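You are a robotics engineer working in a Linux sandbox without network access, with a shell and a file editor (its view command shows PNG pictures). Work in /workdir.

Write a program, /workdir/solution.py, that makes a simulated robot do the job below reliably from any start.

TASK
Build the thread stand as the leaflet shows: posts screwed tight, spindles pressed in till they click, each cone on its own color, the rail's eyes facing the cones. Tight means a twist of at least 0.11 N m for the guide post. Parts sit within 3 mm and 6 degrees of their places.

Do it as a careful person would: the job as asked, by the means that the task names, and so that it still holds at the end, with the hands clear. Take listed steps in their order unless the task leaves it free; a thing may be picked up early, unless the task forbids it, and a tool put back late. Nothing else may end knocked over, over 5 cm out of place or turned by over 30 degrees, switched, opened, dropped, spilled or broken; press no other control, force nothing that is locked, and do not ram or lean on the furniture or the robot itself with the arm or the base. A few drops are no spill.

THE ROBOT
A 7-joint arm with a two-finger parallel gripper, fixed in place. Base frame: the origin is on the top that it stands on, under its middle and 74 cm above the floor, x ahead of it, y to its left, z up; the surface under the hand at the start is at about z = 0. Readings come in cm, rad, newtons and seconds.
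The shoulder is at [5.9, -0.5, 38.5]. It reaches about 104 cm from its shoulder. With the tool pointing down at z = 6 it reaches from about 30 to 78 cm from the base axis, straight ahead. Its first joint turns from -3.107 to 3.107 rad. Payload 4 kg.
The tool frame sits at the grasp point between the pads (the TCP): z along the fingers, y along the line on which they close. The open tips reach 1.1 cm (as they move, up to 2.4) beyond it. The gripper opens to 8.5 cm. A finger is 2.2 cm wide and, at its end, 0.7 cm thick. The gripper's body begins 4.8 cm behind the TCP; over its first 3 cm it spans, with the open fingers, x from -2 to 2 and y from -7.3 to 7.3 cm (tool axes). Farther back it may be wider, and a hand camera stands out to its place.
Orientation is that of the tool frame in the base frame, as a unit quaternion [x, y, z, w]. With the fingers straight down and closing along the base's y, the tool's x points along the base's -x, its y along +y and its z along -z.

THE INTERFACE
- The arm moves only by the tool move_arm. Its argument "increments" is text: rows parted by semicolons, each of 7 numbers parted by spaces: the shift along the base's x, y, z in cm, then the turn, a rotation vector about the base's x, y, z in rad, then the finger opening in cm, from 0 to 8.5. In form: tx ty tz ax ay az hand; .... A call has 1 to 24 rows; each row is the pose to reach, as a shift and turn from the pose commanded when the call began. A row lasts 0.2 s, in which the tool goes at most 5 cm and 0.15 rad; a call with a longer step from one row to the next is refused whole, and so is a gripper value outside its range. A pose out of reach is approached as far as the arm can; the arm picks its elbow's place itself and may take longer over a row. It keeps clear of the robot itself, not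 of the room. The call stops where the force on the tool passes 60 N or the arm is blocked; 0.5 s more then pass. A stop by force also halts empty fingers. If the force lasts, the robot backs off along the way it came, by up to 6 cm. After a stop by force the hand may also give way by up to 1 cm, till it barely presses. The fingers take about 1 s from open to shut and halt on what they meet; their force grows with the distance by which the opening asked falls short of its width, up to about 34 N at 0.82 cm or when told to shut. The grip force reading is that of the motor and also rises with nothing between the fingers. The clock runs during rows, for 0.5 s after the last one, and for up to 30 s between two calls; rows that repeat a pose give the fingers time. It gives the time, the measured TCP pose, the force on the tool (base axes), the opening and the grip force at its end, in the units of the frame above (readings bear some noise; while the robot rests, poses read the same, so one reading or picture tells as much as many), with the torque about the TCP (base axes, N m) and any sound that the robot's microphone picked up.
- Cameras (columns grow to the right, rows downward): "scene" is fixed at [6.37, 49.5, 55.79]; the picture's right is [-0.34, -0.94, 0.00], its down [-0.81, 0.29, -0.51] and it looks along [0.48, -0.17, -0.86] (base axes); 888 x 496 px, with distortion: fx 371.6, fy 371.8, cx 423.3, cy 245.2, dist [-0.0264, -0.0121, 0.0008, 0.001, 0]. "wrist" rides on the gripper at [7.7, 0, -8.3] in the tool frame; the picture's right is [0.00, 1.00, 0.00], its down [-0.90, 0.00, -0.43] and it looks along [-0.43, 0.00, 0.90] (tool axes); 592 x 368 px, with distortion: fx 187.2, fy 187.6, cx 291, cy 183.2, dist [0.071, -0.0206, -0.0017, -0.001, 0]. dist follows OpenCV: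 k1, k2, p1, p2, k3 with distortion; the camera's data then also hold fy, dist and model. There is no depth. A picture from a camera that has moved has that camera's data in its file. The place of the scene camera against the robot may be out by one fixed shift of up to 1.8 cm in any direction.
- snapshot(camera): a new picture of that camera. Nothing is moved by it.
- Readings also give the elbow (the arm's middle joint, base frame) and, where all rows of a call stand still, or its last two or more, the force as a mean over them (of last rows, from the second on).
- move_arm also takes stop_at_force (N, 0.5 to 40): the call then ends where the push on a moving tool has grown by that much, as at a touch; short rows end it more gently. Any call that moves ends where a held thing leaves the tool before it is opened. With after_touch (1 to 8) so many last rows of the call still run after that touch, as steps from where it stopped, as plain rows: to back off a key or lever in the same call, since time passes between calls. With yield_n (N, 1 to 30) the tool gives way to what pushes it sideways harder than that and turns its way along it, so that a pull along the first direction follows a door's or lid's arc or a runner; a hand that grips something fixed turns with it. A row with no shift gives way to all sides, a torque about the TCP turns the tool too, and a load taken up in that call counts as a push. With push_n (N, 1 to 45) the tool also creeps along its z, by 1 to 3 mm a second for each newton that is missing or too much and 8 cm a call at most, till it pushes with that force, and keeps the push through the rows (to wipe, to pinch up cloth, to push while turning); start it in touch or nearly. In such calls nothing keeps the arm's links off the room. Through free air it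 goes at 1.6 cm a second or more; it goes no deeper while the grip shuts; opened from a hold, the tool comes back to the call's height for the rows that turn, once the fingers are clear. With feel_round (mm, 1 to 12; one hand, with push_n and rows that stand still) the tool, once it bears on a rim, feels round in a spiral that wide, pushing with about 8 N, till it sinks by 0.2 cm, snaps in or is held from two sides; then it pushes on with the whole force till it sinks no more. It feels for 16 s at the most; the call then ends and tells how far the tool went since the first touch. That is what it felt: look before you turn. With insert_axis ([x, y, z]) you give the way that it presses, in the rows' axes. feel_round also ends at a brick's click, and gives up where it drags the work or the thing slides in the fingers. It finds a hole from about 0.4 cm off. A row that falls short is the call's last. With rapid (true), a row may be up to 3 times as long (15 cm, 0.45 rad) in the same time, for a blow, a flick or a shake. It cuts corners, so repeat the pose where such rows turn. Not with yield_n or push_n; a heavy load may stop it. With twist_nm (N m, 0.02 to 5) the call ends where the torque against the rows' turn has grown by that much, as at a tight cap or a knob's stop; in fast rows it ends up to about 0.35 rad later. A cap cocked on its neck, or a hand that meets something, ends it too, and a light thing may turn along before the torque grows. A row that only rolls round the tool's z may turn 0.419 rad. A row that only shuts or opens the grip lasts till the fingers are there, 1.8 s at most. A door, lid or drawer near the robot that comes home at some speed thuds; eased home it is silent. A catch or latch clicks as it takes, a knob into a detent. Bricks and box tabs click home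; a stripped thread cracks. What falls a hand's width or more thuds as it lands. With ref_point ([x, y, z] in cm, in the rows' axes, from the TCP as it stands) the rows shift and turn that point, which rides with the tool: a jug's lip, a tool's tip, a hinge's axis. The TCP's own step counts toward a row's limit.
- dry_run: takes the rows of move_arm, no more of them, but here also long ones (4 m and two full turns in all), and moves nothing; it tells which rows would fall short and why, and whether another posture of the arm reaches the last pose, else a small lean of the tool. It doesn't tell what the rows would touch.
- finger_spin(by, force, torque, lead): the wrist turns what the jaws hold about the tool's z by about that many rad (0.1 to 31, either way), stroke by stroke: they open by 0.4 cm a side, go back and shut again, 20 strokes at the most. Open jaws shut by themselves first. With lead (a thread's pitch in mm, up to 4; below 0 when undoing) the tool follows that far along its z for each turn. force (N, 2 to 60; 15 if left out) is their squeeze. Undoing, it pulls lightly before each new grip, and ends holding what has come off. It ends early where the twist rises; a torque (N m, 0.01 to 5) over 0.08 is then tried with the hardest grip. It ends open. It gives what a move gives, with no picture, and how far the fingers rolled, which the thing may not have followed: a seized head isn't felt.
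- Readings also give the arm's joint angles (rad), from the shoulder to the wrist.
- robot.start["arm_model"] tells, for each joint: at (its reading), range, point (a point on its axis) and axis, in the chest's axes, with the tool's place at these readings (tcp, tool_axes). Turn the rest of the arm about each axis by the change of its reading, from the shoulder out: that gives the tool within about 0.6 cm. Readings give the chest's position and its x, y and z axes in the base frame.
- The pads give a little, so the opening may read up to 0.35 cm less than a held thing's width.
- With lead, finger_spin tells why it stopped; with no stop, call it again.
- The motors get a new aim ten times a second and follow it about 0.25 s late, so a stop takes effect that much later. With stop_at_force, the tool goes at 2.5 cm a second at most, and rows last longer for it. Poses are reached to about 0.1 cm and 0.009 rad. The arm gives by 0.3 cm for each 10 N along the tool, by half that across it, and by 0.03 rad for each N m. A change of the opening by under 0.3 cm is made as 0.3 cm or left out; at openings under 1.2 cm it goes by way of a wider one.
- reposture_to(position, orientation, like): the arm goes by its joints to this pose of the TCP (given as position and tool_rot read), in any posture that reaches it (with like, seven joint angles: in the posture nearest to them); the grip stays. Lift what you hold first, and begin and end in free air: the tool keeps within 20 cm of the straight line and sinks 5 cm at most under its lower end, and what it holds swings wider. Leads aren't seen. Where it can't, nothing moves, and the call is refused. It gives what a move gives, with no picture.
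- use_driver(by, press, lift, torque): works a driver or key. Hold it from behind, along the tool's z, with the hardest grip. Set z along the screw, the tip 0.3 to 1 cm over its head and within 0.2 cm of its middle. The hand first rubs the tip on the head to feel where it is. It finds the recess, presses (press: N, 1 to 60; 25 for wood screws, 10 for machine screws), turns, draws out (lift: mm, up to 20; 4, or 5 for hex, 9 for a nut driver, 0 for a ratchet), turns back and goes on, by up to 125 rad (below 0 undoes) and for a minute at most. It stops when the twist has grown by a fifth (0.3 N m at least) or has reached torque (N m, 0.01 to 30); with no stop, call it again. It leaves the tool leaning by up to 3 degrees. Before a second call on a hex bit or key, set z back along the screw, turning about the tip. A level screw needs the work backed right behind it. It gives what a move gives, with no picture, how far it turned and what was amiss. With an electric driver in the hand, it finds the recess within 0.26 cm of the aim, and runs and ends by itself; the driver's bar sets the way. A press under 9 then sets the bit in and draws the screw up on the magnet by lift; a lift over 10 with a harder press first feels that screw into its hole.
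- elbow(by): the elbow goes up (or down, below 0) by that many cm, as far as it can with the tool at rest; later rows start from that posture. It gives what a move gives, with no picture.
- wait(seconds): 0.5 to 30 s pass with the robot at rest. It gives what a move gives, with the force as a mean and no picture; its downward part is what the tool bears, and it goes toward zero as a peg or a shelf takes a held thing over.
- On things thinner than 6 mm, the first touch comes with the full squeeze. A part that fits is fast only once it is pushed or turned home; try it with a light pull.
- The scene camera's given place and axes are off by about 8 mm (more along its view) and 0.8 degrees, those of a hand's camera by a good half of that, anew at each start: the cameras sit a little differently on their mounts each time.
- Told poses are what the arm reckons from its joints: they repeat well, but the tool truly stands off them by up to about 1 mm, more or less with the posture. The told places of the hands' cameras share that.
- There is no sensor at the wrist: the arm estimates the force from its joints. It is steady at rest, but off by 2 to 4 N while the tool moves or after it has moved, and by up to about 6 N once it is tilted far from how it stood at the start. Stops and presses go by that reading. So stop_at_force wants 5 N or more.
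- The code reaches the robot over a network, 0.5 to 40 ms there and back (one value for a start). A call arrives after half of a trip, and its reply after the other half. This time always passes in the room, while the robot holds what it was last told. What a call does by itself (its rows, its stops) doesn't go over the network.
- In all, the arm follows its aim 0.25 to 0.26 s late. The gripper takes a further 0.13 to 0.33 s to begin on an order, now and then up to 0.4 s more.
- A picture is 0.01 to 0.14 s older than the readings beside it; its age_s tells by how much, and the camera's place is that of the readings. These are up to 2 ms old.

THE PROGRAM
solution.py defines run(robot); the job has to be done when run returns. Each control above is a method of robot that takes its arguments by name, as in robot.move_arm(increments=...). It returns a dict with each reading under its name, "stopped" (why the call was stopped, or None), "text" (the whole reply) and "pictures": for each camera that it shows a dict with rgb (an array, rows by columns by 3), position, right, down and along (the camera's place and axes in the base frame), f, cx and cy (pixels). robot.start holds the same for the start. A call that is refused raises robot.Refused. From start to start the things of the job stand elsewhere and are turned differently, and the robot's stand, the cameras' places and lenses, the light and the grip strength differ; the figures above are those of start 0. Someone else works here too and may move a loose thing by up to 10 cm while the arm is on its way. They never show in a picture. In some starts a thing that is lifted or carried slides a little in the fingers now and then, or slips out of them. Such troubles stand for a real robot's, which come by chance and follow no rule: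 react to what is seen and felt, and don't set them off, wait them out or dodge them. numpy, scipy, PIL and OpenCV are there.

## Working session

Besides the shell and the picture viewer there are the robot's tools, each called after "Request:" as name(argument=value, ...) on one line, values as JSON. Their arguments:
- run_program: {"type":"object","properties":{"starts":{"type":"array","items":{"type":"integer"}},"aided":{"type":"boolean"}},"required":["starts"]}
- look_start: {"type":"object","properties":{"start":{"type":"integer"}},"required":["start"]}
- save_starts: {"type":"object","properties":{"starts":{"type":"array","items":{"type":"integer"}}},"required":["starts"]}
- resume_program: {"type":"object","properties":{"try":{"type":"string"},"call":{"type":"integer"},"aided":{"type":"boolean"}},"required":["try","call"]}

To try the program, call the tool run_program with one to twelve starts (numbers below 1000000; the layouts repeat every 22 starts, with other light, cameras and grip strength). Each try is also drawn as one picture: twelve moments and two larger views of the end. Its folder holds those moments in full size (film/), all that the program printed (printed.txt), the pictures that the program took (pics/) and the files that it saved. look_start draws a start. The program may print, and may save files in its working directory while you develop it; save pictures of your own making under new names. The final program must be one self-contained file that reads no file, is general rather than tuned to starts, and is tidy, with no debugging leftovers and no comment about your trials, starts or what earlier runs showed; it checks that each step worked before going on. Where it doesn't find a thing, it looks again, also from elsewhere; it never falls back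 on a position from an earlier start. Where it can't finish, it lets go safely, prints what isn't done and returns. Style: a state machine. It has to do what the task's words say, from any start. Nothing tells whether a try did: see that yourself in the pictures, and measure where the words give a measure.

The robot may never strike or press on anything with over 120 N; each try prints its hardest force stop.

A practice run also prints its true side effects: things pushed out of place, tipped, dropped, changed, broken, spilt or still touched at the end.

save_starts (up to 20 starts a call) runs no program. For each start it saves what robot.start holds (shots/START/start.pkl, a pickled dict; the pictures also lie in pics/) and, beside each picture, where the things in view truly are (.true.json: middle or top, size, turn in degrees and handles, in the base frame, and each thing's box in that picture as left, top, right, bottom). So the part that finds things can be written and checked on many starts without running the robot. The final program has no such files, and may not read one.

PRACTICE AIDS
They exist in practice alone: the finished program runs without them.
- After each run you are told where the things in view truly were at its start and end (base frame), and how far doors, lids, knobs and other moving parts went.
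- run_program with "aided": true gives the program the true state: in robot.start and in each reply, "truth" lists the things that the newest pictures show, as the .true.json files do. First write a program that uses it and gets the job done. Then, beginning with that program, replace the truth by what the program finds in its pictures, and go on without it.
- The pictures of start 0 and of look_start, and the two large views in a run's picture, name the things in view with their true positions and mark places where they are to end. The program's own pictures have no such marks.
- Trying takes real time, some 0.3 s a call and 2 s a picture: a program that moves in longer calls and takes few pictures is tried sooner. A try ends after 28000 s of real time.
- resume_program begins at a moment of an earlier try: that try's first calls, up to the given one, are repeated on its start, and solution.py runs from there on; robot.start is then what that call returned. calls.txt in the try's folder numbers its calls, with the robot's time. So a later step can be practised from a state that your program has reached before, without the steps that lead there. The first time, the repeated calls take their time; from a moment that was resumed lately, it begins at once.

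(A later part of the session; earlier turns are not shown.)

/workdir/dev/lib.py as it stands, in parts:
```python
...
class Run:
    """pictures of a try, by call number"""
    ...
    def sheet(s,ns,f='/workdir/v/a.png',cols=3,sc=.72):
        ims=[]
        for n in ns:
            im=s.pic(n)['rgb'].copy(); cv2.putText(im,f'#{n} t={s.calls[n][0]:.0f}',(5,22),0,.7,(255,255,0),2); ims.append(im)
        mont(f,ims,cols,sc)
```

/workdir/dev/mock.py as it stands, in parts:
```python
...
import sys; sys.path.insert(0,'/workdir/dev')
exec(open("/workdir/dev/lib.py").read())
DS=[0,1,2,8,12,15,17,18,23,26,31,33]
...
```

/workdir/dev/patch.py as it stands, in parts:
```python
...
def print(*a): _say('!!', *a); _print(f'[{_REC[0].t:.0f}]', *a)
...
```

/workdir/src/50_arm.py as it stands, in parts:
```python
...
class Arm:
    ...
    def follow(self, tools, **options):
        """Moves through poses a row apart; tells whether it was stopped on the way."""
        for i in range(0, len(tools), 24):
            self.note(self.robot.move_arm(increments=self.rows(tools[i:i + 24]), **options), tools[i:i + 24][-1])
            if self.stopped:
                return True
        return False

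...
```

```bash
cd /workdir; cat src/40_scene.py src/60_plan.py
```

```text
# ---------------------------------------------------------------- what is known of the table

FOUND, CERTAIN = 0.42, 0.6  # figures of measure() from which a part counts as seen, and as plainly seen
UNKNOWN_TOP = 21.0  # until the table is surveyed, the hand stays over this height


class Part:
    def __init__(self, name, shape):
        self.name, self.shape = name, shape
        self.pose = None  # None while its place is unknown
        self.home = False  # whether it was felt or heard to go all the way into its seat
        self.done = False  # and then seen to stay there
        self.setbacks = 0

    def distance(self, points):
        return self.shape.distance(self.pose.local(points))

    @property
    def middle(self):
        return self.pose(UP * self.shape.length / 2)

    @property
    def upright(self):
        return bool(self.pose.axis[2] > np.cos(12 * DEG))


def along(origin, axis):
    """A pose with this z axis whose x is level."""
    x = unit(np.cross(UP, axis)) if abs(axis[2]) < 0.999 else unit(np.cross([0, 1, 0], axis))
    return Pose(origin, np.column_stack([x, np.cross(axis, x), axis]))


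class Scene:
    def __init__(self):
        self.mount = np.zeros(6)
        self.mat_colour = None
        self.base = self.mat = self.bank = None
        self.holders, self.surveyed = [], False
        self.refuted = []  # places where a part was taken to be and was not
        self.posts = [Part("guide post", POST) for _ in STUDS]
        self.spindles = [Part("spindle", SPINDLE) for _ in RINGS]
        self.cones = {colour: Part(colour + " cone", cone_shape(colour)) for colour in RINGS}
        self.cushion, self.rail = Part("pincushion", CUSHION), Part("rail", RAIL)
        self.parts = [*self.cones.values(), self.rail, *self.posts, *self.spindles, self.cushion]

    def others(self, *but):
        return [part for part in self.parts if part.pose and part not in but]

    def board(self):
        return Block.between(self.base, [*(BOARD_MIDDLE - BOARD_HALF), -BASE_TOP], [*(BOARD_MIDDLE + BOARD_HALF), 0])

    def slabs(self):
        """The flat things that parts may rest on, with the heights of their tops."""
        mat = Block.between(self.mat, [*-MAT_HALF, -5], [*MAT_HALF, 0])
        return [(mat, MAT_TOP), *((holder, HOLDER_TOP) for holder in self.holders), (self.board(), BASE_TOP)]

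    def ground(self, points):
        """The height of what lies under points."""
        low = np.asarray(points) * [1, 1, 0] + 0.5 * UP
        return np.max([np.where(slab.distance(low) < 0, top, 0.0) for slab, top in self.slabs()], 0)

    def clearance(self, points, radii, but=(), floors=1.0):
        """The least gap between balls and all that is known; gaps to the flat things count floors times."""
        if not self.surveyed:
            return (points[..., 2] - radii - UNKNOWN_TOP).min(-1)
        flat = [Block(Pose([0, 0, 0]), [UP], [0]), *(slab for slab, _ in self.slabs()),
                Block.between(self.base, [*np.subtract(BRASS_RING, 2.4), -1], [*np.add(BRASS_RING, 2.4), BRASS_HEIGHT]),
                *(Block.between(self.base, [x - 0.3, y - 0.3, -1], [x + 0.3, y + 0.3, STUD_HEIGHT]) for x, y in STUDS)]
        gaps = [(solid.distance(points) - radii).min(-1) * floors for solid in flat]
        gaps += [(solid.distance(points) - radii).min(-1) for solid in [self.bank, *self.others(*but)]]
        return np.min(gaps, 0)

    def learn_colour(self, views):
        """Takes the mat's colour from just round the base."""
        rim = self.base(grid(np.arange(-14, 21), [-7, -6, 11, 12], [MAT_TOP - BASE_TOP]))
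        seen = [view.sample(view.colour, rim) for view in views]
        self.mat_colour = np.median(np.vstack([values[ok] for values, ok in seen]), 0)

    def classify(self, view):
        """Sorts a picture's pixels by material, allowing for its exposure."""
        frame, half = (self.mat, MAT_HALF) if self.mat else (self.base.shifted((MAT_TOP - BASE_TOP) * UP), [30, 16])
        values, ok = view.sample(view.colour, frame(grid(np.arange(-half[0], half[0]), np.arange(-half[1], half[1]), [0])))
        ok &= (np.abs(values - self.mat_colour) < [0.08, 0.08, 0.6]).all(-1)
        view.classify([*self.mat_colour[:2], np.median(values[ok, 2]) if ok.sum() > 40 else self.mat_colour[2]])

    def covers(self, part, views, others=None):
        """For each view, where other things hide a part, and where the ring that it belongs in camouflages it."""
        patches = []
        if part is self.cushion:
            patches = [self.base(np.vstack([circle(*BRASS_RING, z, BRASS_RADIUS, 20)[0] for z in (0, BRASS_HEIGHT)]))]
        for colour in set(part.shape.colours) & set(RINGS):
            inner, outer = (self.base(circle(*RINGS[colour], 0, radius, 20)[0]) for radius in RING_RADII)
            patches = np.stack([inner, outer, np.roll(inner, 1, 0), np.roll(outer, 1, 0)], 1)
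        return [view.cover(self.others(part) if others is None else others, patches) for view in views]

    def add_holder(self, parts):
        """A holder lies under parts that stand in a row."""
        feet = np.array([part.pose.p for part in parts if part.pose and part.upright and part.pose.p[2] < 2])
        if len(feet) > 1:
            first, last = max(((a, b) for a in feet for b in feet), key=lambda ab: np.linalg.norm(ab[0] - ab[1]))
            self.holders.append(Block.between(level(at_height(first, 0), bearing(last - first)),
                                              [-2.2, -1.9, 0], [np.linalg.norm(last - first) + 2.2, 1.9, HOLDER_TOP]))

    def sunk_to(self, pose):
        """The height under which a part at this pose is out of sight."""
        return self.ground(pose.p) + 0.05 if pose.axis[2] > 0.9 else -np.inf

    def lying(self, shape, centres, ways):
        """Origins and axes of a part that lies over these points, headed these ways, on the highest things under it."""
        offsets = np.linspace(-0.46, 0.46, 12) * shape.length
        radii = {RAIL: RAIL.half[1], CUSHION: CUSHION.r.max()}.get(shape, shape.radius(offsets + shape.length / 2))
        heights = self.ground(centres[:, None] + offsets[:, None] * ways[:, None]) + radii
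        i, j = grid(range(6), range(6, 12)).T
        slopes = (heights[:, j] - heights[:, i]) / (offsets[j] - offsets[i])
        middles = heights[:, i] - slopes * offsets[i]
        best = np.arange(len(centres)), middles.argmax(1)
        axes = unit(ways + np.outer(slopes[best], UP))
        return centres * [1, 1, 0] + np.outer(middles[best], UP) - shape.length / 2 * axes, axes

    def resting_poses(self, shape, centres, lying):
        """Origins and axes of a part that stands or lies with its middle over these points."""
        if not lying:
            return centres + self.ground(centres)[:, None] * UP, np.tile(UP, (len(centres), 1))
        ways = np.array([heading(a) for a in np.arange(0, 360, 7.5 if shape.length > 10 else 15) * DEG])
        return self.lying(shape, np.repeat(centres, len(ways), 0), np.tile(ways, (len(centres), 1)))

    def search(self, part, views, near=None, radius=np.inf):
        """Looks for a part anywhere on the table, or near a point; sets its pose and tells whether it is found."""
        shape, part.pose = part.shape, None
        covers = self.covers(part, views)
        cells = self.mat(grid(np.arange(-55, 55, 0.5), np.arange(-21, 32, 0.5), [0])) * [1, 1, 0]
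        if near is not None:
            cells = cells[np.linalg.norm((cells - near)[:, :2], axis=-1) < radius]
        cells = cells[self.bank.distance(cells + 2 * UP) > -2]
        shares, guesses = [view.share(shape.colours) for view in views], []
        for lying in ([True] if shape is RAIL else [False, True]):
            rise = shape.radius(np.array(shape.length / 2)) if lying else shape.length / 2
            middles = cells + (self.ground(cells) + rise)[:, None] * UP
            seen = [view.sample(share, middles, cover) for view, share, cover in zip(views, shares, covers)]
            votes = sum(values * ok for values, ok in seen) / (sum(ok for _, ok in seen) + 0.3)
            centres = cells[np.argsort(-votes)[:min((votes > 0.3).sum(), 400 if lying else 3000)]]
            if len(centres):
                origins, axes = self.resting_poses(shape, centres, lying)
                alike, sight = likeness(shape, origins, axes, views, covers)
                alike, middles = alike * (sight > 0.4), origins + axes * shape.length / 2
                for _ in range(4):
                    i = np.argmax(alike)
                    guesses.append((alike[i], along(origins[i], axes[i])))
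                    alike[(np.linalg.norm(middles - middles[i], axis=-1) < 3) & (axes @ axes[i] > 0.5)] = -1
        results = []
        for _, part.pose in [guess for guess in guesses if guess[0] > max(g[0] for g in guesses) - 0.25]:
            quality = self.measure(part, views, rough=True)
            doubts = sum(np.linalg.norm(place - part.middle) < 2 for place in self.refuted)
            results.append((quality - 0.1 * doubts * (quality < CERTAIN), part.pose))
        quality, part.pose = max(results, key=lambda result: result[0], default=(0, None))
        if quality < FOUND:
            part.pose = None
        return part.pose is not None

    def at_rest(self, part, pose):
        """The pose of plain rest that a pose is close to, or None."""
        shape, ground = part.shape, float(self.ground(pose.p))
        if pose.axis[2] > np.cos(7 * DEG):
            sunk = {(POST, HOLDER_TOP): 1.4, (POST, BASE_TOP): 0 if part.home else -THREAD,
                    (SPINDLE, HOLDER_TOP): 1.3, (SPINDLE, BASE_TOP): 1.25}.get((shape, ground), 0)
            rest = Pose(at_height(pose(UP * shape.length / 2), ground - sunk))
            return rest if abs(rest.p[2] - pose.p[2]) < (1.2 if shape is POST else 0.8) else None
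        origin, axis = self.lying(shape, pose(UP * shape.length / 2)[None], unit(pose.axis * [1, 1, 0])[None])
        rest = Pose(origin[0], swing(pose.axis, axis[0]) @ pose.R)
        return rest if angle_between(rest.axis, pose.axis) < 6 * DEG and abs(rest.p[2] - pose.p[2]) < 0.7 else None

    def measure(self, part, views, rough=False):
        """Refines a part's pose, and gives a figure from 0 to 1 for how well the pictures bear it out."""
        shape, upright, results = part.shape, part.upright, []
        covers, floor = self.covers(part, views), self.sunk_to(part.pose)

        def freedom(shift, height, lean, turn):
            frame = level(pose(UP * shape.length / 2), bearing(pose.axis))
            return Freedom(frame, [shift, shift, height, lean, lean, 0 if upright else turn])

        for askew in ((0, 1) if rough else (0,)):
            pose = part.pose
            if rough:
                pose = improve_likeness(shape, pose, freedom(0.8, 0.6 * askew, 0.1 * askew, 0.15), views, covers, floor)
                pose = fit_edges(shape, pose, freedom(0.5, 0.5 * askew, 0.05 * askew, 0.1), views, covers, (9, 6, 4), floor)[0]
                pose = self.find_ferrule(pose, views) if shape is POST and not upright else pose
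            rest = self.at_rest(part, pose)
            pose, lean = rest or pose, 0.03 if rest is None else 0.01 if shape in (POST, SPINDLE) or not upright else 0.002
            pose, met = fit_edges(shape, pose, freedom(0.5, 0.05 if rest else 0.3, lean, 0.08), views, covers, floor=floor)
            alike, sight = likeness(shape, pose.p[None], pose.axis[None], views, covers, floor)
            quality = (2 * alike[0] + met) / 3 * min(sight[0] / 0.3, 1) if alike[0] > 0.2 and met > 0.35 else 0.0
            results.append((quality - 0.05 * (rest is None), pose))
        quality, pose = max(results, key=lambda result: result[0])
        part.pose = self.find_eyes(pose, views) if shape is RAIL and (rough or part.home) else pose
        return quality

    def measure_held(self, part, tool, view):
        """Refines the pose of a part in the fingers: it may have slid or swung along the pads, and a cone may rock."""
        shape, covers, floor, results = part.shape, self.covers(part, [view], []), self.sunk_to(part.pose), []
        rock, sway = 0.05 if part in self.cones.values() else 0.004, 0 if shape is CUSHION else 0.15
        wide = Freedom(tool @ Pose(1.5 * UP), [0.8, 0.1, 1.0, rock, sway, 0])
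        narrow = Freedom(wide.frame, [0.12, 0.08, 0.15, rock / 2, sway / 6, 0.004])
        afar = [fit_edges(shape, pose, wide, [view], covers, (16, 10, 6), floor)[0]
                for pose in (part.pose, improve_likeness(shape, part.pose, wide, [view], covers, floor))]
        for start in [part.pose, *afar]:
            pose, met = fit_edges(shape, start, narrow, [view], covers, floor=floor)
            alike = likeness(shape, pose.p[None], pose.axis[None], [view], covers, floor)[0][0]
            results.append(((alike + met) / 2 - 0.08 * (start is not part.pose), pose))
        quality, part.pose = max(results, key=lambda result: result[0])
        return quality

    def is_missing(self, part, view):
        """Whether a picture has a good sight of a part's place and does not show it there."""
        alike, sight = likeness(part.shape, part.pose.p[None], part.pose.axis[None], [view],
                                self.covers(part, [view]), self.sunk_to(part.pose))
        return sight[0] > 0.5 and alike[0] < 0.12 and np.linalg.norm(part.middle - view.pose.p) < 50

    def move_base(self, pose):
        pose = level(pose.p, pose.yaw)
        for part in self.others():
            if part.done:
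                part.pose = pose @ self.base.inverse() @ part.pose
        self.base = pose

    def track_base(self, views):
        """Measures the base anew, and shifts what is fixed on it; tells whether it is seen."""
        known = self.base
        for moved in (False, True):
            if moved:
                guess = search_base(views, known.p, 16)[0]
                self.move_base(Pose(at_height(guess.p, known.p[2]), guess.R))
            covers = [view.cover(self.others()) for view in views]
            if sum(view.find_edges(BOARD, self.base, cover, 2)[3] for view, cover in zip(views, covers)) < 50:
                break
            base, met = fit_edges(BOARD, self.base, Freedom(self.base, [0.5, 0.5, 0, 0, 0, 0.03]), views, covers,
                                  (12, 8, 5, 3, 2) if moved else (5, 3, 2))
            if met > 0.55:
                self.move_base(base)
                return True
        self.move_base(known)
        return False

    @staticmethod
    def find_eyes(pose, views):
        """The rail's pose with its x on the side where thin rings stand out from what lies within and round them."""
        rings = np.array([np.vstack([circle(2.6, h, 0, r, 12)[0] for h in RAIL.eyes]) for r in (0.15, 0.6, 1.05)])

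        def contrast(trial, view, shift):
            (within, wire, without), seen = view.sample(view.colour, trial(rings[..., [0, 2, 1]] + shift * UP))
            return (np.sqrt(((wire - within) * (wire - without) @ [1, 1, 0.25]).clip(0)) * seen.all(0)).sum()

        return max((pose, pose @ level([0, 0, 0], np.pi)),
                   key=lambda trial: sum(max(contrast(trial, view, shift) for shift in (-0.3, 0, 0.3)) for view in views))

    @staticmethod
    def find_ferrule(pose, views):
        """A lying post's pose with its origin at the end where the brass is as wide as the post."""
        off, side, h = grid([0.62, 1.35], [-1, 1], [0.3, 0.6, 0.9, 1.2]).T

        def brass(trial, view):
            across = unit(np.cross(trial.axis, view.pose.p - trial.p))
            blue, seen = view.sample(view.colour[..., 1], trial(np.outer(h, UP)) + np.outer(off * side, across))
            (on, beside), seen = blue.reshape(2, -1), seen.reshape(2, -1).all(0)
            return (beside - on)[seen].sum()

        return max((pose, along(pose(POST.length * UP), -pose.axis)),
                   key=lambda trial: sum(brass(trial, view) for view in views))

# ---------------------------------------------------------------- choosing grips and places

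MOST_TILT = 52 * DEG  # of the tool from straight down


class Seat:
    """A part's place on the base. Heights are those of the part's lower end over the base's top."""

    def __init__(self, name, parts, place, entry, sunk, home):
        self.name, self.parts, self.place, self.shape = name, parts, place, parts[0].shape
        self.entry, self.sunk, self.home = entry, sunk, home  # at the first touch; surely in; as far as it is pushed
        self.part, self.tries = None, 0

    def holds(self, part, base):
        """Whether a part is in this seat, fastened or not."""
        pose = base.inverse() @ part.pose
        if self.shape is RAIL:
            holes = np.array(sorted(pose(RAIL.hole_centres), key=lambda hole: hole[0]))
            return pose.R[1, 0] < 0 and np.abs(holes - np.c_[STUDS, [self.home + RAIL.half[1]] * 2]).max() < 0.5
        play = 0.5 if self.shape in (POST, SPINDLE, CUSHION) else 0.25
        return angle_between(pose.axis, UP) < 5 * DEG and pose.p[2] < self.sunk and np.linalg.norm(pose.p[:2] - self.place) < play


def seats_of(scene):
    """The seats in the leaflet's order."""
    return [*(Seat("a guide post screwed onto its stud", scene.posts, stud, STUD_HEIGHT, 0.75, THREAD) for stud in STUDS),
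            *(Seat(f"a spindle pressed into the {colour} ring", scene.spindles, place, 0.0, -0.7, -1.2)
              for colour, place in RINGS.items()),
            *(Seat(f"the {colour} cone on its spindle", [scene.cones[colour]], place, 7.0, 0.6, 0.0)
              for colour, place in RINGS.items()),
            Seat("the pincushion in the brass ring", [scene.cushion], BRASS_RING, BRASS_HEIGHT, 0.3, 0.0),
            Seat("the rail on the posts' pins", [scene.rail], (0.0, STUDS[0][1]), POST.length, 14.85, 14.5)]


def rail_at(underside, eyes):
    """The level rail with the middle of its underside at a point and its eyes headed that way."""
    x = heading(eyes)
    pose = Pose([0, 0, 0], np.column_stack([x, UP, np.cross(x, UP)]))
    return pose.shifted(underside - pose([0, -RAIL.half[1], RAIL.length / 2]))


def turned_over(rail):
    """The rail's pose as it reads from its other end; it looks the same either way."""
    return rail @ Pose(RAIL.length * UP, DOWN)


class Plan:
    """Where to grip a part and where to take it."""

    def __init__(self, pick, grip, width, askew=0.0, opening=None):
        self.pick, self.grip = pick, grip  # the tool's pose, and the part's in the tool's frame
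        self.width, self.askew = width, askew  # of the fingers on the part, and how much more if it stays askew
        self.opening = opening  # on their way to it
        self.goal, self.seated = None, False  # the part's pose at the end (none if it stays), and whether it is its seat


class Planner:
    def __init__(self, arm):
        self.arm, self.scene = arm, arm.scene
        self.failed = []  # tool poses of picks that came to nothing

    @staticmethod
    def grips(part, fetch):
        """Yields (cost, tool pose in the part's frame, width) for the ways to hold a part; more if it is only fetched."""
        shape = part.shape
        if shape is RAIL:
            flat = abs(part.pose.R[2, 1]) > 0.6
            for offset, turn in grid([3.7, 5.5] + fetch * [-4, 8, -8, 10.4, -10.4], np.arange(0, 360, 90) * DEG):
                if (abs(np.sin(turn)) > 0.5) == flat:
                    for way in (-1, 1):
                        pose = Pose(UP * shape.length / 2, rot(turn * UP) @ DOWN @ rot([0, way * np.pi / 2, 0]))
                        yield abs(offset) / 3, pose @ Pose([-offset, 0, 0]), 2 * RAIL.half[0 if flat else 1]
            return
        balls = shape.balls()
        pitches = (0, 10, 20, 28, 36, 44) if part.upright else (42, 50, 66, 90, 114, 135)
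        for pitch in {sign * p * DEG for p in pitches for sign in (-1, 1)}:
            end_on = 30 * DEG < pitch < 56 * DEG  # to the wrist camera
            on_foot = min(1.6 + 2.2 * np.cos(pitch), 3.25)  # the pads are to reach the pincushion's wooden foot
            heights = {POST: [12.8, 10, 7.5] + fetch * [5, 2.5], SPINDLE: [5.95, 5.0] + fetch * [2.3, 7.4],
                       CUSHION: [on_foot, on_foot - 0.75]}.get(shape, [6.3, 4.7] + fetch * [3.0])
            for rank, height in enumerate(heights):
                width = 2 * (shape.r.max() if shape is CUSHION else shape.radius(height - 1.5 * (shape.r.max() > 2)))
                if (PALM.distance(tool_at(height * UP, 0, pitch).local(balls[:, :3])) - balls[:, 3]).min() > 0.4:
                    for turn in np.arange(0, 360, 15) * DEG:
                        yield 0.5 * rank + 3.8 * abs(pitch) + 3 * end_on, tool_at(height * UP, turn, pitch), width

    def picks(self, part, fetch=False):
        """Yields the plans to pick a part up that are in reach and clear, the easiest first, with their costs.

        A lying part that is only to be fetched to a better place may be gripped askew: the pads set it square.
        """
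        arm, choices = self.arm, []
        slants = [(0, 0)]
        if fetch and not part.upright:
            slants = grid(range(-18, 19, 3), [0]) if part.shape is RAIL else grid([0], [-36, -18, 0, 18, 36])
        for cost, hold, width in self.grips(part, fetch):
            for lean, skew in np.array(slants) * DEG:
                pick = part.pose @ level([0, 0, 0], lean) @ hold
                pick.R = rot(skew * UP) @ pick.R
                needed = width / np.cos(skew) + 2.2 * np.tan(abs(skew))
                if needed < 7.4 and tilt_of(pick) < MOST_TILT and arm.reaches(pick) and arm.reaches(pick.shifted(2 * UP)):
                    strain = (arm.roll(pick) / 2.2) ** 4 + 2 * (not arm.reaches(pick.shifted(-5 * pick.axis)))
                    strain += sum(4 for old in self.failed
                                  if np.linalg.norm(old.p - pick.p) < 2 and np.linalg.norm(rotvec(old.R @ pick.R.T)) < 0.4)
                    choices.append((cost + strain + 19 * abs(lean) + 8 * abs(skew) + 3 * abs(pick.R[2, 1])
                                    + 0.1 * abs(arm.roll(pick) - arm.roll(arm.tool)), len(choices), hold, pick, width, needed))
        for cost, _, hold, pick, width, needed in sorted(choices):
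            lift = self.lift_off_ground(part, pick, width)
            if lift is None:
                continue
            pick = pick @ Pose(lift)
            way_in = [pick.shifted(-back * pick.axis) for back in (0, 1.5, 3, 5, 7)]
            closed = arm.clearance([pick], width, but=[part], floors=10)[0]
            for room in (1.8, 0.9) if closed > 0.3 else ():
                opening = min(needed + room, WIDE_OPEN)
                gap = min(closed, arm.clearance(way_in, opening, but=[part], floors=10).min())
                if gap > 0.3:
                    plan = Plan(pick, (hold @ Pose(lift)).inverse(), width, needed - width, opening)
                    yield cost + 2 * max(1.3 - gap, 0) + 3 * (room < 1), plan
                    break

    def lift_off_ground(self, part, pick, width):
        """The shift, in the tool's frame, that keeps the fingertips off the ground and still on a lying part."""
        if part.upright:
            return np.zeros(3)
        axis = part.pose.axis @ pick.R
        away = -unit((UP - axis[2] * axis) * [1, 0, 1])
        tips = grid([-1.1, 1.1], [-width / 2 - 0.7, width / 2 + 0.7], [fingertip(width)])
        short = (self.scene.ground(pick(tips)) + 0.17 - pick(tips)[:, 2]).max()
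        lift = max(short, 0) / max((pick.R @ away)[2], 0.2)
        return lift * away if (-tips @ away).max() - lift > (-0.25 if part.shape is RAIL else 0.25) else None

    def best_place(self, part, plan, goals, entry):
        """The (cost, goal) at which a part can best be lowered by entry with this grip; None if at none."""
        arm, choices = self.arm, []
        for cost, goal in goals:
            tool = goal @ plan.grip.inverse()
            if tilt_of(tool) < MOST_TILT and arm.reaches(tool) and arm.reaches(tool.shifted((entry + 2) * UP)):
                roll = arm.roll(tool)
                choices.append((cost + (roll / 2.2) ** 4 + 0.15 * abs(roll - arm.roll(plan.pick)), len(choices), goal, tool))
        best = None
        for cost, _, goal, tool in sorted(choices)[:30]:
            if best and cost >= best[0]:
                break
            ways = [tool.shifted(h * UP) for h in np.arange(0, entry + 3, 1.5)] + [tool.shifted(-h * tool.axis) for h in (2, 4, 6)]
            gap = arm.clearance(ways, plan.width + 1.2, but=[part], floors=10).min()
            if gap > 0.3 and (best is None or cost + 2 * max(2 - gap, 0) < best[0]):
                best = cost + 2 * max(2 - gap, 0), goal
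        return best

    def seat_goals(self, seat):
        point = self.scene.base([*seat.place, seat.home])
        if seat.shape is RAIL:
            goal = rail_at(point, self.scene.base.yaw - np.pi / 2)
            return [(0, goal), (0, turned_over(goal))]
        return [(0, level(point, yaw)) for yaw in np.arange(0, 360, 15) * DEG]

    def free_goals(self, part, lying):
        """Poses on the roomiest spot of the mat at which a part can be gripped afresh."""
        scene, arm = self.scene, self.arm
        spots = scene.mat(grid(np.arange(-38, 39, 2), np.arange(-12, 13, 2), [0]))
        room = np.min([solid.distance(spots + 0.5 * UP) for solid in [scene.board(), *scene.holders, *scene.others(part)]], 0)
        far = np.linalg.norm((spots - arm.shoulder)[:, :2], axis=-1)
        merit = np.minimum(room, 11) - (far - 60).clip(0) * 0.4 - 0.03 * np.linalg.norm(spots - part.middle, axis=-1)
        goals = []
        for rank in range(3):
            spot = spots[np.argmax(merit)]
            merit[np.linalg.norm(spots - spot, axis=-1) < 5] = -np.inf
            for yaw in np.arange(0, 360, 15) * DEG:
                goal = level(spot, yaw)
                if lying:
                    origin, axis = scene.lying(part.shape, spot[None], heading(yaw)[None])
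                    level_now = rot(wrap(yaw - bearing(part.pose.axis)) * UP) @ part.pose.R
                    goal = Pose(origin[0], swing(level_now[:, 2], axis[0]) @ level_now)
                balls = part.shape.balls()
                if scene.clearance(goal(balls[:, :3]) + 0.3 * UP, balls[:, 3], [part], 10) > 1.5:
                    goals.append((rank, goal))
        return goals

    def pair(self, part, goals, entry=0.0, fetch=False):
        """The best plan that takes a part to one of the goals; None if there is none."""
        best, least, tried = None, np.inf, 0
        for cost, plan in self.picks(part, fetch):
            if not any(tilt_of(goal @ plan.grip.inverse()) < MOST_TILT for _, goal in goals):
                continue
            place, tried = self.best_place(part, plan, goals, entry), tried + 1
            if place and cost + place[0] < least:
                best, least, plan.goal = plan, cost + place[0], place[1]
            if tried > (12 if best else 80):
                break
        return best

    def in_place(self, part):
        """A plan to grip a part from straight above where it stands; None if there is none."""
        plans = [(cost, plan) for cost, plan in self.picks(part) if tilt_of(plan.pick) < 5 * DEG]
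        return min(plans, key=lambda choice: choice[0])[1] if plans else None

    def to_seat(self, part, seat):
        plan = self.pair(part, self.seat_goals(seat), seat.entry - seat.home)
        if plan:
            plan.seated = True
        return plan

    def onward(self, part, seat=None):
        """A plan for the part in the fingers: to the seat if it can go there as it is held, or else to a free spot."""
        plan = Plan(self.arm.tool, self.arm.grip, self.arm.width)
        place = seat and self.best_place(part, plan, self.seat_goals(seat), seat.entry - seat.home)
        plan.seated = bool(place)
        for lying in ([True] if part.shape is RAIL else [False, True]):
            place = place or self.best_place(part, plan, self.free_goals(part, lying), 0)
        if not place:
            raise Setback(f"there is no place for the {part.name}")
        plan.goal = place[1]
        return plan

    def to_free_spot(self, part, seat):
        """A plan that stands a part up, or else lays it where it can be picked up for its seat."""
        if part.shape not in (POST, SPINDLE, RAIL):
            plan = self.pair(part, self.free_goals(part, False), fetch=part.upright)
            if plan or part.upright:
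                return plan
        goals, now = [], part.pose
        for cost, part.pose in self.free_goals(part, True)[::2]:
            onward = self.seat_goals(seat)[:2]
            for ease, plan in self.picks(part):
                if any(tilt_of(goal @ plan.grip.inverse()) < MOST_TILT for _, goal in onward):
                    goals.append((cost + ease, part.pose))
                    break
        part.pose = now
        return self.pair(part, goals, fetch=True) if goals else None
```

```bash
cd /workdir; cat > /tmp/a.py <<'EOF'
exec(open('/workdir/dev/lib.py').read())
R=Run('019_start7')
for n in range(54,67):
    name,kw,r=R.L[n]
    if name=='dry_run': continue
    print(n,name,{k:v for k,v in kw.items() if k!='increments'}, len(kw.get('increments','').split(';')))
    if name=='move_arm': print('    ',kw['increments'].split(';')[-1])
    print('    ',r.get('text','')[:600].replace('\n',' | '))
    for t in r.get('truth') or []:
        if t['name']=='guide post': print('      ',t)
R.sheet([54,63])
EOF
OMP_NUM_THREADS=1 python3 /tmp/a.py
```

```text
54 snapshot {'camera': 'wrist'} 1
     taken
       {'name': 'guide post', 'centre': [66.1, 23.7, 9.3], 'size': [1.8, 1.8, 16.0], 'yaw': -45.0, 'tilt': 0, 'foot_top_z': [1.3, 17.3]}
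       {'name': 'guide post', 'centre': [44.9, 28.9, 11.9], 'size': [1.8, 1.8, 16.0], 'yaw': -30.0, 'tilt': 0, 'foot_top_z': [3.9, 19.9]}
55 move_arm {} 4
     0.1974 -0.0706 -3.9417 0.0000 0.0000 0.0000 3.6000
     time_s: 217.6 | position: [66.14, 23.54, 19.04] | tool_rot: [0.992, -0.13, 0.0, 0.0] | contact_force: [0.0, -1.7, -0.2] | wrist_torque: [0.31, -0.1, 0.03] | grip_width: 3.63 | grip_force: 0.0 | joint angles: [0.428, 0.993, 0.141, 0.951, -0.127, 1.203, -0.564] | elbow: [38.4, 14.11, 61.39] | joints allow a turn about the tool's z of: [2.793, -4.014] | chest position: [-0.01, -0.01, 38.47] | chest axes: [[1.0, 0.0, 0.0], [0.0, 1.0, 0.0], [0.0, 0.0, 1.0]]
       {'name': 'guide post', 'centre': [66.1, 23.7, 9.3], 'size': [1.8, 1.8, 16.0], 'yaw': -45.0, 'tilt': 0, 'foot_top_z': [1.3, 17.3]}
       {'name': 'guide post', 'centre': [44.9, 28.9, 11.9], 'size': [1.8, 1.8, 16.0], 'yaw': -30.0, 'tilt': 0, 'foot_top_z': [3.9, 19.9]}
56 move_arm {'stop_at_force': 12} 11
     0.0043 -0.0038 -5.0000 0.0000 0.0000 0.0000 3.6000
     time_s: 220.3 | position: [66.16, 23.53, 14.02] | tool_rot: [0.992, -0.13, 0.0, 0.0] | contact_force: [-0.8, -1.3, 0.1] | wrist_torque: [0.23, -0.14, -0.05] | grip_width: 3.63 | grip_force: 0.1 | joint angles: [0.426, 1.052, 0.136, 0.993, -0.133, 1.101, -0.559] | elbow: [39.61, 14.59, 59.21] | joints allow a turn about the tool's z of: [2.793, -4.014] | chest position: [-0.01, -0.01, 38.47] | chest axes: [[1.0, 0.0, 0.0], [0.0, 1.0, 0.0], [0.0, 0.0, 1.0]]
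       {'name': 'guide post', 'centre': [66.1, 23.7, 9.3], 'size': [1.8, 1.8, 16.0], 'yaw': -45.0, 'tilt': 0, 'foot_top_z': [1.3, 17.3]}
       {'name': 'guide post', 'centre': [44.9, 28.9, 11.9], 'size': [1.8, 1.8, 16.0], 'yaw': -30.0, 'tilt': 0, 'foot_top_z': [3.9, 19.9]}
57 move_arm {} 2
     0.0000 0.0000 0.0000 0.0000 0.0000 0.0000 0.0000
     time_s: 221.8 | position: [66.2, 23.57, 14.17] | tool_rot: [0.992, -0.13, 0.0, -0.001] | contact_force: [-1.0, -1.0, 2.4] | mean force: [-0.82, -1.11, 0.73] | wrist_torque: [0.23, -0.11, -0.13] | grip_width: 1.76 | grip_force: 35.0 | joint angles: [0.426, 1.052, 0.136, 0.991, -0.133, 1.105, -0.559] | elbow: [39.5, 14.59, 59.31] | joints allow a turn about the tool's z of: [2.793, -4.014] | chest position: [-0.01, -0.01, 38.47] | chest axes: [[1.0, 0.0, 0.0001], [0.0, 1.0, 0.0], [-0.0001, 0.0, 1.0]]
       {'name': 'guide post', 'centre': [66.1, 23.6, 9.3], 'size': [1.8, 1.8, 16.0], 'yaw': -45.0, 'tilt': 0, 'foot_top_z': [1.3, 17.3]}
       {'name': 'guide post', 'centre': [44.9, 28.9, 11.9], 'size': [1.8, 1.8, 16.0], 'yaw': -30.0, 'tilt': 0, 'foot_top_z': [3.9, 19.9]}
58 move_arm {} 3
     0.0380 0.0031 3.5732 0.0000 0.0000 0.0000 0.0000
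     time_s: 223.0 | position: [66.18, 23.55, 17.67] | tool_rot: [0.992, -0.13, 0.0, -0.001] | contact_force: [-0.8, -1.1, -1.0] | wrist_torque: [0.27, -0.3, -0.04] | grip_width: 1.76 | grip_force: 31.0 | joint angles: [0.428, 1.009, 0.14, 0.965, -0.127, 1.175, -0.562] | elbow: [38.7, 14.29, 60.8] | joints allow a turn about the tool's z of: [2.793, -4.014] | chest position: [-0.01, -0.01, 38.47] | chest axes: [[1.0, 0.0, 0.0], [0.0, 1.0, 0.0], [0.0, 0.0, 1.0]]
       {'name': 'guide post', 'centre': [66.1, 23.6, 9.5], 'size': [1.8, 1.8, 16.0], 'yaw': -49.0, 'tilt': 0, 'foot_top_z': [1.5, 17.5]}
       {'name': 'guide post', 'centre': [44.9, 28.9, 11.9], 'size': [1.8, 1.8, 16.0], 'yaw': -30.0, 'tilt': 0, 'foot_top_z': [3.9, 19.9]}
60 move_arm {} 23
     -35.5116 19.7373 2.0085 -0.0005 0.0077 0.7854 0.0000
     time_s: 228.2 | position: [30.84, 43.68, 20.95] | tool_rot: [0.965, 0.261, 0.004, -0.003] | contact_force: [-0.4, -2.0, 20.2] | wrist_torque: [0.09, -0.18, 0.06] | grip_width: 1.76 | grip_force: 34.6 | joint angles: [1.007, 0.66, -0.07, 1.599, 0.058, 0.876, -0.572] | elbow: [20.21, 21.5, 71.82] | joints allow a turn about the tool's z of: [3.316, -4.363] | chest position: [-0.02, -0.02, 38.47] | chest axes: [[1.0, 0.0, 0.0002], [0.0, 1.0, 0.0003], [-0.0002, -0.0003, 1.0]]
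       {'name': 'guide post', 'centre': [30.7, 43.5, 13.1], 'size': [1.8, 1.8, 16.0], 'yaw': -4.0, 'tilt': 2, 'foot_top_z': [5.1, 21.1]}
       {'name': 'guide post', 'centre': [44.9, 28.9, 11.9], 'size': [1.8, 1.8, 16.0], 'yaw': -30.0, 'tilt': 0, 'foot_top_z': [3.9, 19.9]}
62 move_arm {} 10
     -15.7095 14.3156 -3.7785 -0.0000 -0.0000 0.2618 0.0000
     time_s: 230.8 | position: [14.92, 57.72, 16.37] | tool_rot: [0.924, 0.382, 0.003, 0.006] | contact_force: [-0.2, -2.3, 6.4] | wrist_torque: [0.02, -0.32, -0.05] | grip_width: 1.99 | grip_force: 34.4 | joint angles: [1.367, 0.895, -0.106, 1.274, 0.113, 0.988, -0.712] | elbow: [13.19, 32.01, 64.79] | joints allow a turn about the tool's z of: [2.967, -4.363] | chest position: [-0.01, -0.01, 38.47] | chest axes: [[1.0, 0.0001, 0.0001], [-0.0001, 1.0, 0.0001], [-0.0001, -0.0001, 1.0]]
       {'name': 'guide post', 'centre': [17.8, 56.2, 8.6], 'size': [1.8, 1.8, 16.0], 'yaw': 19.0, 'tilt': 31, 'foot_top_z': [1.1, 16.1]}
       {'name': 'guide post', 'centre': [44.9, 28.9, 11.9], 'size': [1.8, 1.8, 16.0], 'yaw': -30.0, 'tilt': 0, 'foot_top_z': [3.9, 19.9]}
63 snapshot {'camera': 'wrist'} 1
     taken
       {'name': 'guide post', 'centre': [17.8, 56.2, 8.6], 'size': [1.8, 1.8, 16.0], 'yaw': 19.0, 'tilt': 31, 'foot_top_z': [1.1, 16.1]}
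       {'name': 'guide post', 'centre': [44.9, 28.9, 11.9], 'size': [1.8, 1.8, 16.0], 'yaw': -30.0, 'tilt': 0, 'foot_top_z': [3.9, 19.9]}
64 move_arm {} 8
     -4.9967 -5.2092 1.6945 0.3444 -0.3205 0.0000 0.0000
     time_s: 233.8 | position: [10.0, 52.44, 17.65] | tool_rot: [0.899, 0.375, 0.207, -0.096] | contact_force: [-1.1, 0.5, -2.9] | wrist_torque: [0.11, -0.29, -0.04] | grip_width: 0.8 | grip_force: 34.1 | joint angles: [1.852, 0.66, 0.229, 1.922, 0.672, 0.332, -1.511] | elbow: [-0.61, 25.0, 71.59] | joints allow a turn about the tool's z of: [0.0, -5.061] | chest position: [-0.01, -0.01, 38.47] | chest axes: [[1.0, 0.0, 0.0], [0.0, 1.0, 0.0], [0.0, 0.0, 1.0]]
       {'name': 'guide post', 'centre': [14.0, 56.6, 10.6], 'size': [1.8, 1.8, 16.0], 'yaw': 22.0, 'tilt': 45, 'foot_top_z': [4.2, 17.0]}
       {'name': 'guide post', 'centre': [44.9, 28.9, 11.9], 'size': [1.8, 1.8, 16.0], 'yaw': -30.0, 'tilt': 0, 'foot_top_z': [3.9, 19.9]}
65 move_arm {} 2
     0.0000 0.0000 0.0000 0.0000 0.0000 0.0000 2.1000
     time_s: 235.1 | position: [9.98, 52.42, 17.6] | tool_rot: [0.898, 0.375, 0.21, -0.097] | contact_force: [-0.8, 0.5, -2.0] | mean force: [-0.78, 0.56, -2.18] | wrist_torque: [0.09, -0.27, -0.05] | grip_width: 2.08 | grip_force: 0.1 | joint angles: [1.864, 0.663, 0.243, 1.925, 0.677, 0.326, -1.524] | elbow: [-1.01, 24.99, 71.59] | joints allow a turn about the tool's z of: [0.0, -5.061] | chest position: [-0.01, -0.01, 38.47] | chest axes: [[1.0, 0.0, 0.0], [0.0, 1.0, 0.0], [0.0, 0.0, 1.0]]
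       {'name': 'guide post', 'centre': [10.9, 52.3, 2.2], 'size': [1.8, 1.8, 16.0], 'yaw': -47.0, 'tilt': 90, 'foot_top_z': [0.9, 3.5]}
       {'name': 'guide post', 'centre': [44.9, 28.9, 11.9], 'size': [1.8, 1.8, 16.0], 'yaw': -30.0, 'tilt': 0, 'foot_top_z': [3.9, 19.9]}
66 move_arm {} 3
     -1.0670 -1.1540 3.1311 0.0000 0.0000 0.0000 2.1000
     time_s: 236.9 | position: [8.91, 51.14, 20.71] | tool_rot: [0.898, 0.375, 0.21, -0.097] | contact_force: [-0.9, 0.3, -2.0] | wrist_torque: [0.12, -0.1, -0.04] | grip_width: 2.08 | grip_force: 0.0 | joint angles: [1.751, 0.576, 0.035, 1.937, 0.836, 0.466, -1.66] | elbow: [2.38, 22.59, 73.81] | joints allow a turn about the tool's z of: [0.0, -5.061] | chest position: [-0.01, -0.01, 38.47] | chest axes: [[1.0, 0.0, 0.0], [0.0, 1.0, 0.0], [0.0, 0.0, 1.0]]
       {'name': 'guide post', 'centre': [10.9, 52.3, 2.2], 'size': [1.8, 1.8, 16.0], 'yaw': -47.0, 'tilt': 90, 'foot_top_z': [0.9, 3.5]}
       {'name': 'guide post', 'centre': [44.9, 28.9, 11.9], 'size': [1.8, 1.8, 16.0], 'yaw': -30.0, 'tilt': 0, 'foot_top_z': [3.9, 19.9]}
```

View /workdir/runs/019_start7/film.png

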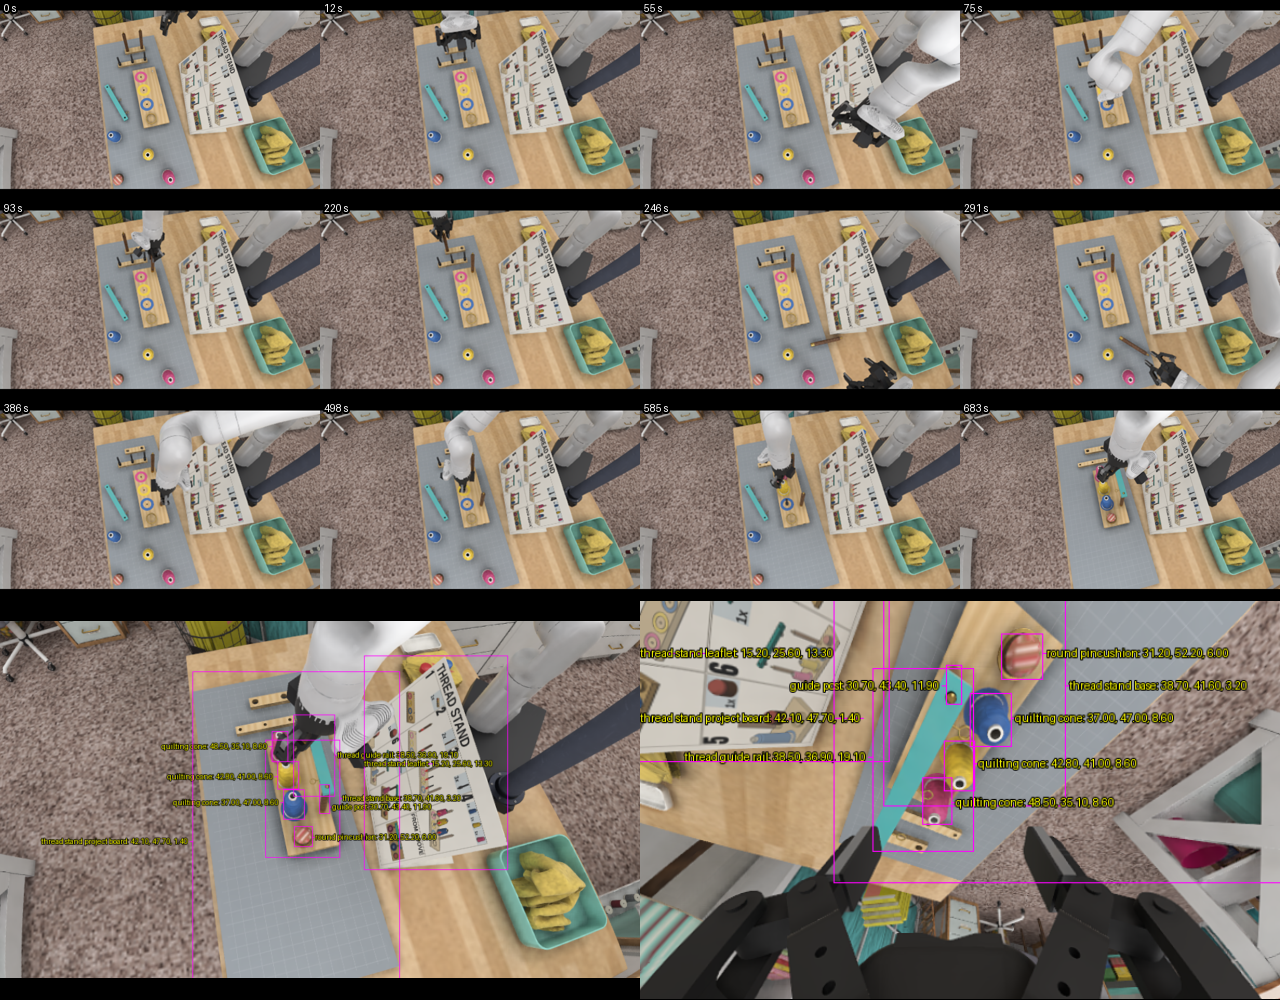

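```bash
cd /workdir; for s in 1 2 3 4 5 7 8 9 10 11 12 13; do echo "--- $s"; grep -E "finger \{|^!!" runs/019_start$s/trace.txt | cut -c1-190; done
```

```text
--- 1
   #48 finger {'by': 31, 'lead': 1.0, 'torque': 0.25} [43.75, 27.81, 18.96] F [2.5, 0.3, -0.2] w 2.65   16.93
   #49 finger {'by': 31, 'lead': 1.0, 'torque': 0.25} [43.8, 27.85, 18.99] F [2.3, 0.2, 0.1] w 2.65 the twist at the wrist rose to the torque asked for  8.43
   #66 finger {'by': 31, 'lead': 1.0, 'torque': 0.25} [29.33, 42.14, 16.96] F [1.0, 0.4, -0.3] w 2.65   15.359
   #67 finger {'by': 31, 'lead': 1.0, 'torque': 0.25} [29.43, 42.11, 16.92] F [2.3, -0.1, 1.1] w 2.65 the twist at the wrist rose to the torque asked for  9.896
!! carry: the pink cone slipped out of the fingers
!! The thread stand is built.
--- 2
   #47 finger {'by': 31, 'lead': 1.0, 'torque': 0.25} [54.53, 23.49, 16.86] F [-0.9, -0.1, 0.3] w 2.63   16.581
   #48 finger {'by': 31, 'lead': 1.0, 'torque': 0.25} [54.52, 23.47, 16.85] F [-1.1, -0.3, 1.3] w 2.77 the twist at the wrist rose to the torque asked for  8.308
   #65 finger {'by': 31, 'lead': 1.0, 'torque': 0.25} [40.13, 37.97, 16.98] F [-0.9, -2.3, 0.6] w 2.63   15.533
   #66 finger {'by': 31, 'lead': 1.0, 'torque': 0.25} [40.2, 37.99, 16.84] F [-1.1, 0.0, 1.2] w 2.63 the twist at the wrist rose to the torque asked for  9.634
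!! The thread stand is built.
--- 3
   #48 finger {'by': 31, 'lead': 1.0, 'torque': 0.25} [42.71, 26.96, 16.91] F [-0.8, -0.3, 2.0] w 2.64   16.93
   #49 finger {'by': 31, 'lead': 1.0, 'torque': 0.25} [42.71, 26.97, 16.84] F [1.1, 1.2, 1.6] w 2.64 the twist at the wrist rose to the torque asked for  8.063
   #66 finger {'by': 31, 'lead': 1.0, 'torque': 0.25} [28.38, 41.44, 16.88] F [-0.2, 1.1, 1.8] w 2.64   15.708
   #67 finger {'by': 31, 'lead': 1.0, 'torque': 0.25} [28.34, 41.42, 16.86] F [-1.2, 2.4, -0.6] w 2.64 the twist at the wrist rose to the torque asked for  8.954
!! The thread stand is built.
--- 4
   #46 finger {'by': 31, 'lead': 1.0, 'torque': 0.25} [38.19, 31.87, 16.91] F [-0.3, 1.2, 1.2] w 2.65   16.755
   #47 finger {'by': 31, 'lead': 1.0, 'torque': 0.25} [38.13, 31.82, 16.88] F [1.6, -1.1, 1.3] w 2.65 the twist at the wrist rose to the torque asked for  8.5
   #64 finger {'by': 31, 'lead': 1.0, 'torque': 0.25} [23.79, 46.31, 16.88] F [1.0, 0.3, 0.7] w 2.65   15.359
   #65 finger {'by': 31, 'lead': 1.0, 'torque': 0.25} [23.72, 46.25, 16.75] F [0.6, 0.9, 1.1] w 2.65 the twist at the wrist rose to the torque asked for  9.652
!! The thread stand is built.
--- 5
   #47 finger {'by': 31, 'lead': 1.0, 'torque': 0.25} [46.63, 30.23, 16.93] F [0.3, -1.6, -1.5] w 2.65   16.755
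   #48 finger {'by': 31, 'lead': 1.0, 'torque': 0.25} [46.6, 30.31, 16.83] F [1.4, -1.9, -0.2] w 2.65 the twist at the wrist rose to the torque asked for  8.308
   #65 finger {'by': 31, 'lead': 1.0, 'torque': 0.25} [32.47, 44.84, 17.1] F [0.5, -1.1, -0.9] w 2.65   15.359
   #66 finger {'by': 31, 'lead': 1.0, 'torque': 0.25} [32.43, 44.79, 16.98] F [-1.1, -1.2, 1.1] w 2.65 the twist at the wrist rose to the torque asked for  9.652
!! carry: the yellow cone slipped out of the fingers
!! carry: the rail slipped out of the fingers
!! The thread stand is built.
--- 7
   #46 finger {'by': 31, 'lead': 1.0, 'torque': 0.25} [44.9, 28.84, 16.95] F [-0.4, -0.6, -0.5] w 2.65   16.755
   #47 finger {'by': 31, 'lead': 1.0, 'torque': 0.25} [44.84, 28.87, 16.89] F [-0.5, -0.7, -0.8] w 2.65 the twist at the wrist rose to the torque asked for  8.308
!! carry: the arm was stopped on its way
!! put_down: the guide post slipped out of the fingers
   #128 finger {'by': 31, 'lead': 1.0, 'torque': 0.25} [30.65, 43.35, 16.9] F [0.1, -1.1, -0.2] w 2.65   15.359
   #129 finger {'by': 31, 'lead': 1.0, 'torque': 0.25} [30.68, 43.42, 16.79] F [-0.7, -1.2, 0.1] w 2.65 the twist at the wrist rose to the torque asked for  9.652
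!! The thread stand is built.
--- 8
   #47 finger {'by': 31, 'lead': 1.0, 'torque': 0.25} [39.21, 32.53, 16.76] F [-0.3, -0.3, -0.9] w 2.65   16.755
   #48 finger {'by': 31, 'lead': 1.0, 'torque': 0.25} [39.22, 32.6, 16.66] F [0.3, -0.2, 0.6] w 2.65 the twist at the wrist rose to the torque asked for  8.308
   #65 finger {'by': 31, 'lead': 1.0, 'torque': 0.25} [24.75, 46.91, 16.87] F [-0.6, -0.1, -0.5] w 2.65   15.359
   #66 finger {'by': 31, 'lead': 1.0, 'torque': 0.25} [24.66, 46.82, 16.75] F [0.3, 0.7, -0.2] w 2.65 the twist at the wrist rose to the torque asked for  9.652
!! carry: the yellow cone slipped out of the fingers
!! The thread stand is built.
--- 9
   #46 finger {'by': 31, 'lead': 1.0, 'torque': 0.25} [43.38, 33.54, 16.75] F [0.0, 1.1, -2.1] w 2.64   16.755
   #47 finger {'by': 31, 'lead': 1.0, 'torque': 0.25} [43.42, 33.51, 16.64] F [-0.7, -0.4, -1.8] w 2.64 the twist at the wrist rose to the torque asked for  8.482
   #64 finger {'by': 31, 'lead': 1.0, 'torque': 0.25} [29.06, 48.1, 16.85] F [-1.2, 1.5, -1.2] w 2.64   15.359
   #65 finger {'by': 31, 'lead': 1.0, 'torque': 0.25} [29.04, 48.02, 16.79] F [1.1, 1.2, -2.2] w 2.64 the twist at the wrist rose to the torque asked for  9.652
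!! The thread stand is built.
--- 10
   #46 finger {'by': 31, 'lead': 1.0, 'torque': 0.25} [45.69, 33.26, 16.95] F [0.4, -0.4, -0.1] w 2.63   16.755
   #47 finger {'by': 31, 'lead': 1.0, 'torque': 0.25} [45.64, 33.25, 16.85] F [-1.0, -0.3, 0.3] w 2.63 the twist at the wrist rose to the torque asked for  8.308
   #64 finger {'by': 31, 'lead': 1.0, 'torque': 0.25} [31.38, 47.82, 16.99] F [0.2, -0.1, -0.2] w 2.63   15.359
   #65 finger {'by': 31, 'lead': 1.0, 'torque': 0.25} [31.26, 47.73, 16.84] F [0.7, 0.5, 0.2] w 2.63 the twist at the wrist rose to the torque asked for  9.652
!! The thread stand is built.
--- 11
   #48 finger {'by': 31, 'lead': 1.0, 'torque': 0.25} [50.68, 17.8, 16.88] F [0.3, 0.0, 0.5] w 2.63   16.755
   #49 finger {'by': 31, 'lead': 1.0, 'torque': 0.25} [50.68, 17.77, 16.76] F [-0.3, 0.1, 0.0] w 2.77 the twist at the wrist rose to the torque asked for  8.5
   #66 finger {'by': 31, 'lead': 1.0, 'torque': 0.25} [39.9, 35.03, 16.88] F [-0.4, -0.7, 0.8] w 2.63   15.359
   #67 finger {'by': 31, 'lead': 1.0, 'torque': 0.25} [39.83, 35.01, 16.79] F [0.0, 0.5, -0.1] w 2.63 the twist at the wrist rose to the torque asked for  9.652
!! The thread stand is built.
--- 12
   #47 finger {'by': 31, 'lead': 1.0, 'torque': 0.25} [39.44, 31.74, 16.91] F [-0.8, -0.2, -1.3] w 2.64   16.755
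   #48 finger {'by': 31, 'lead': 1.0, 'torque': 0.25} [39.4, 31.77, 16.82] F [0.9, 0.2, -0.4] w 2.64 the twist at the wrist rose to the torque asked for  8.308
   #65 finger {'by': 31, 'lead': 1.0, 'torque': 0.25} [25.25, 46.39, 17.01] F [0.7, -0.6, -0.5] w 2.64   15.533
   #66 finger {'by': 31, 'lead': 1.0, 'torque': 0.25} [25.22, 46.36, 17.02] F [-0.2, -1.2, -1.5] w 2.64 the twist at the wrist rose to the torque asked for  9.669
!! The thread stand is built.
--- 13
!! carry: the guide post slipped out of the fingers
   #69 finger {'by': 31, 'lead': 1.0, 'torque': 0.25} [49.85, 28.34, 16.82] F [-1.2, 0.7, 0.2] w 2.64   16.755
   #70 finger {'by': 31, 'lead': 1.0, 'torque': 0.25} [49.76, 28.31, 16.79] F [-3.0, 2.6, -0.4] w 2.64 the twist at the wrist rose to the torque asked for  8.308
   #138 finger {'by': 31, 'lead': 1.0, 'torque': 0.25} [35.08, 42.46, 17.01] F [-3.2, 1.4, 1.0] w 2.64   16.755
   #139 finger {'by': 31, 'lead': 1.0, 'torque': 0.25} [35.12, 42.47, 16.93] F [-3.3, 0.7, 2.4] w 2.64 the twist at the wrist rose to the torque asked for  8.308
!! the yellow cone is not seen where it was
!! The thread stand is built.
```

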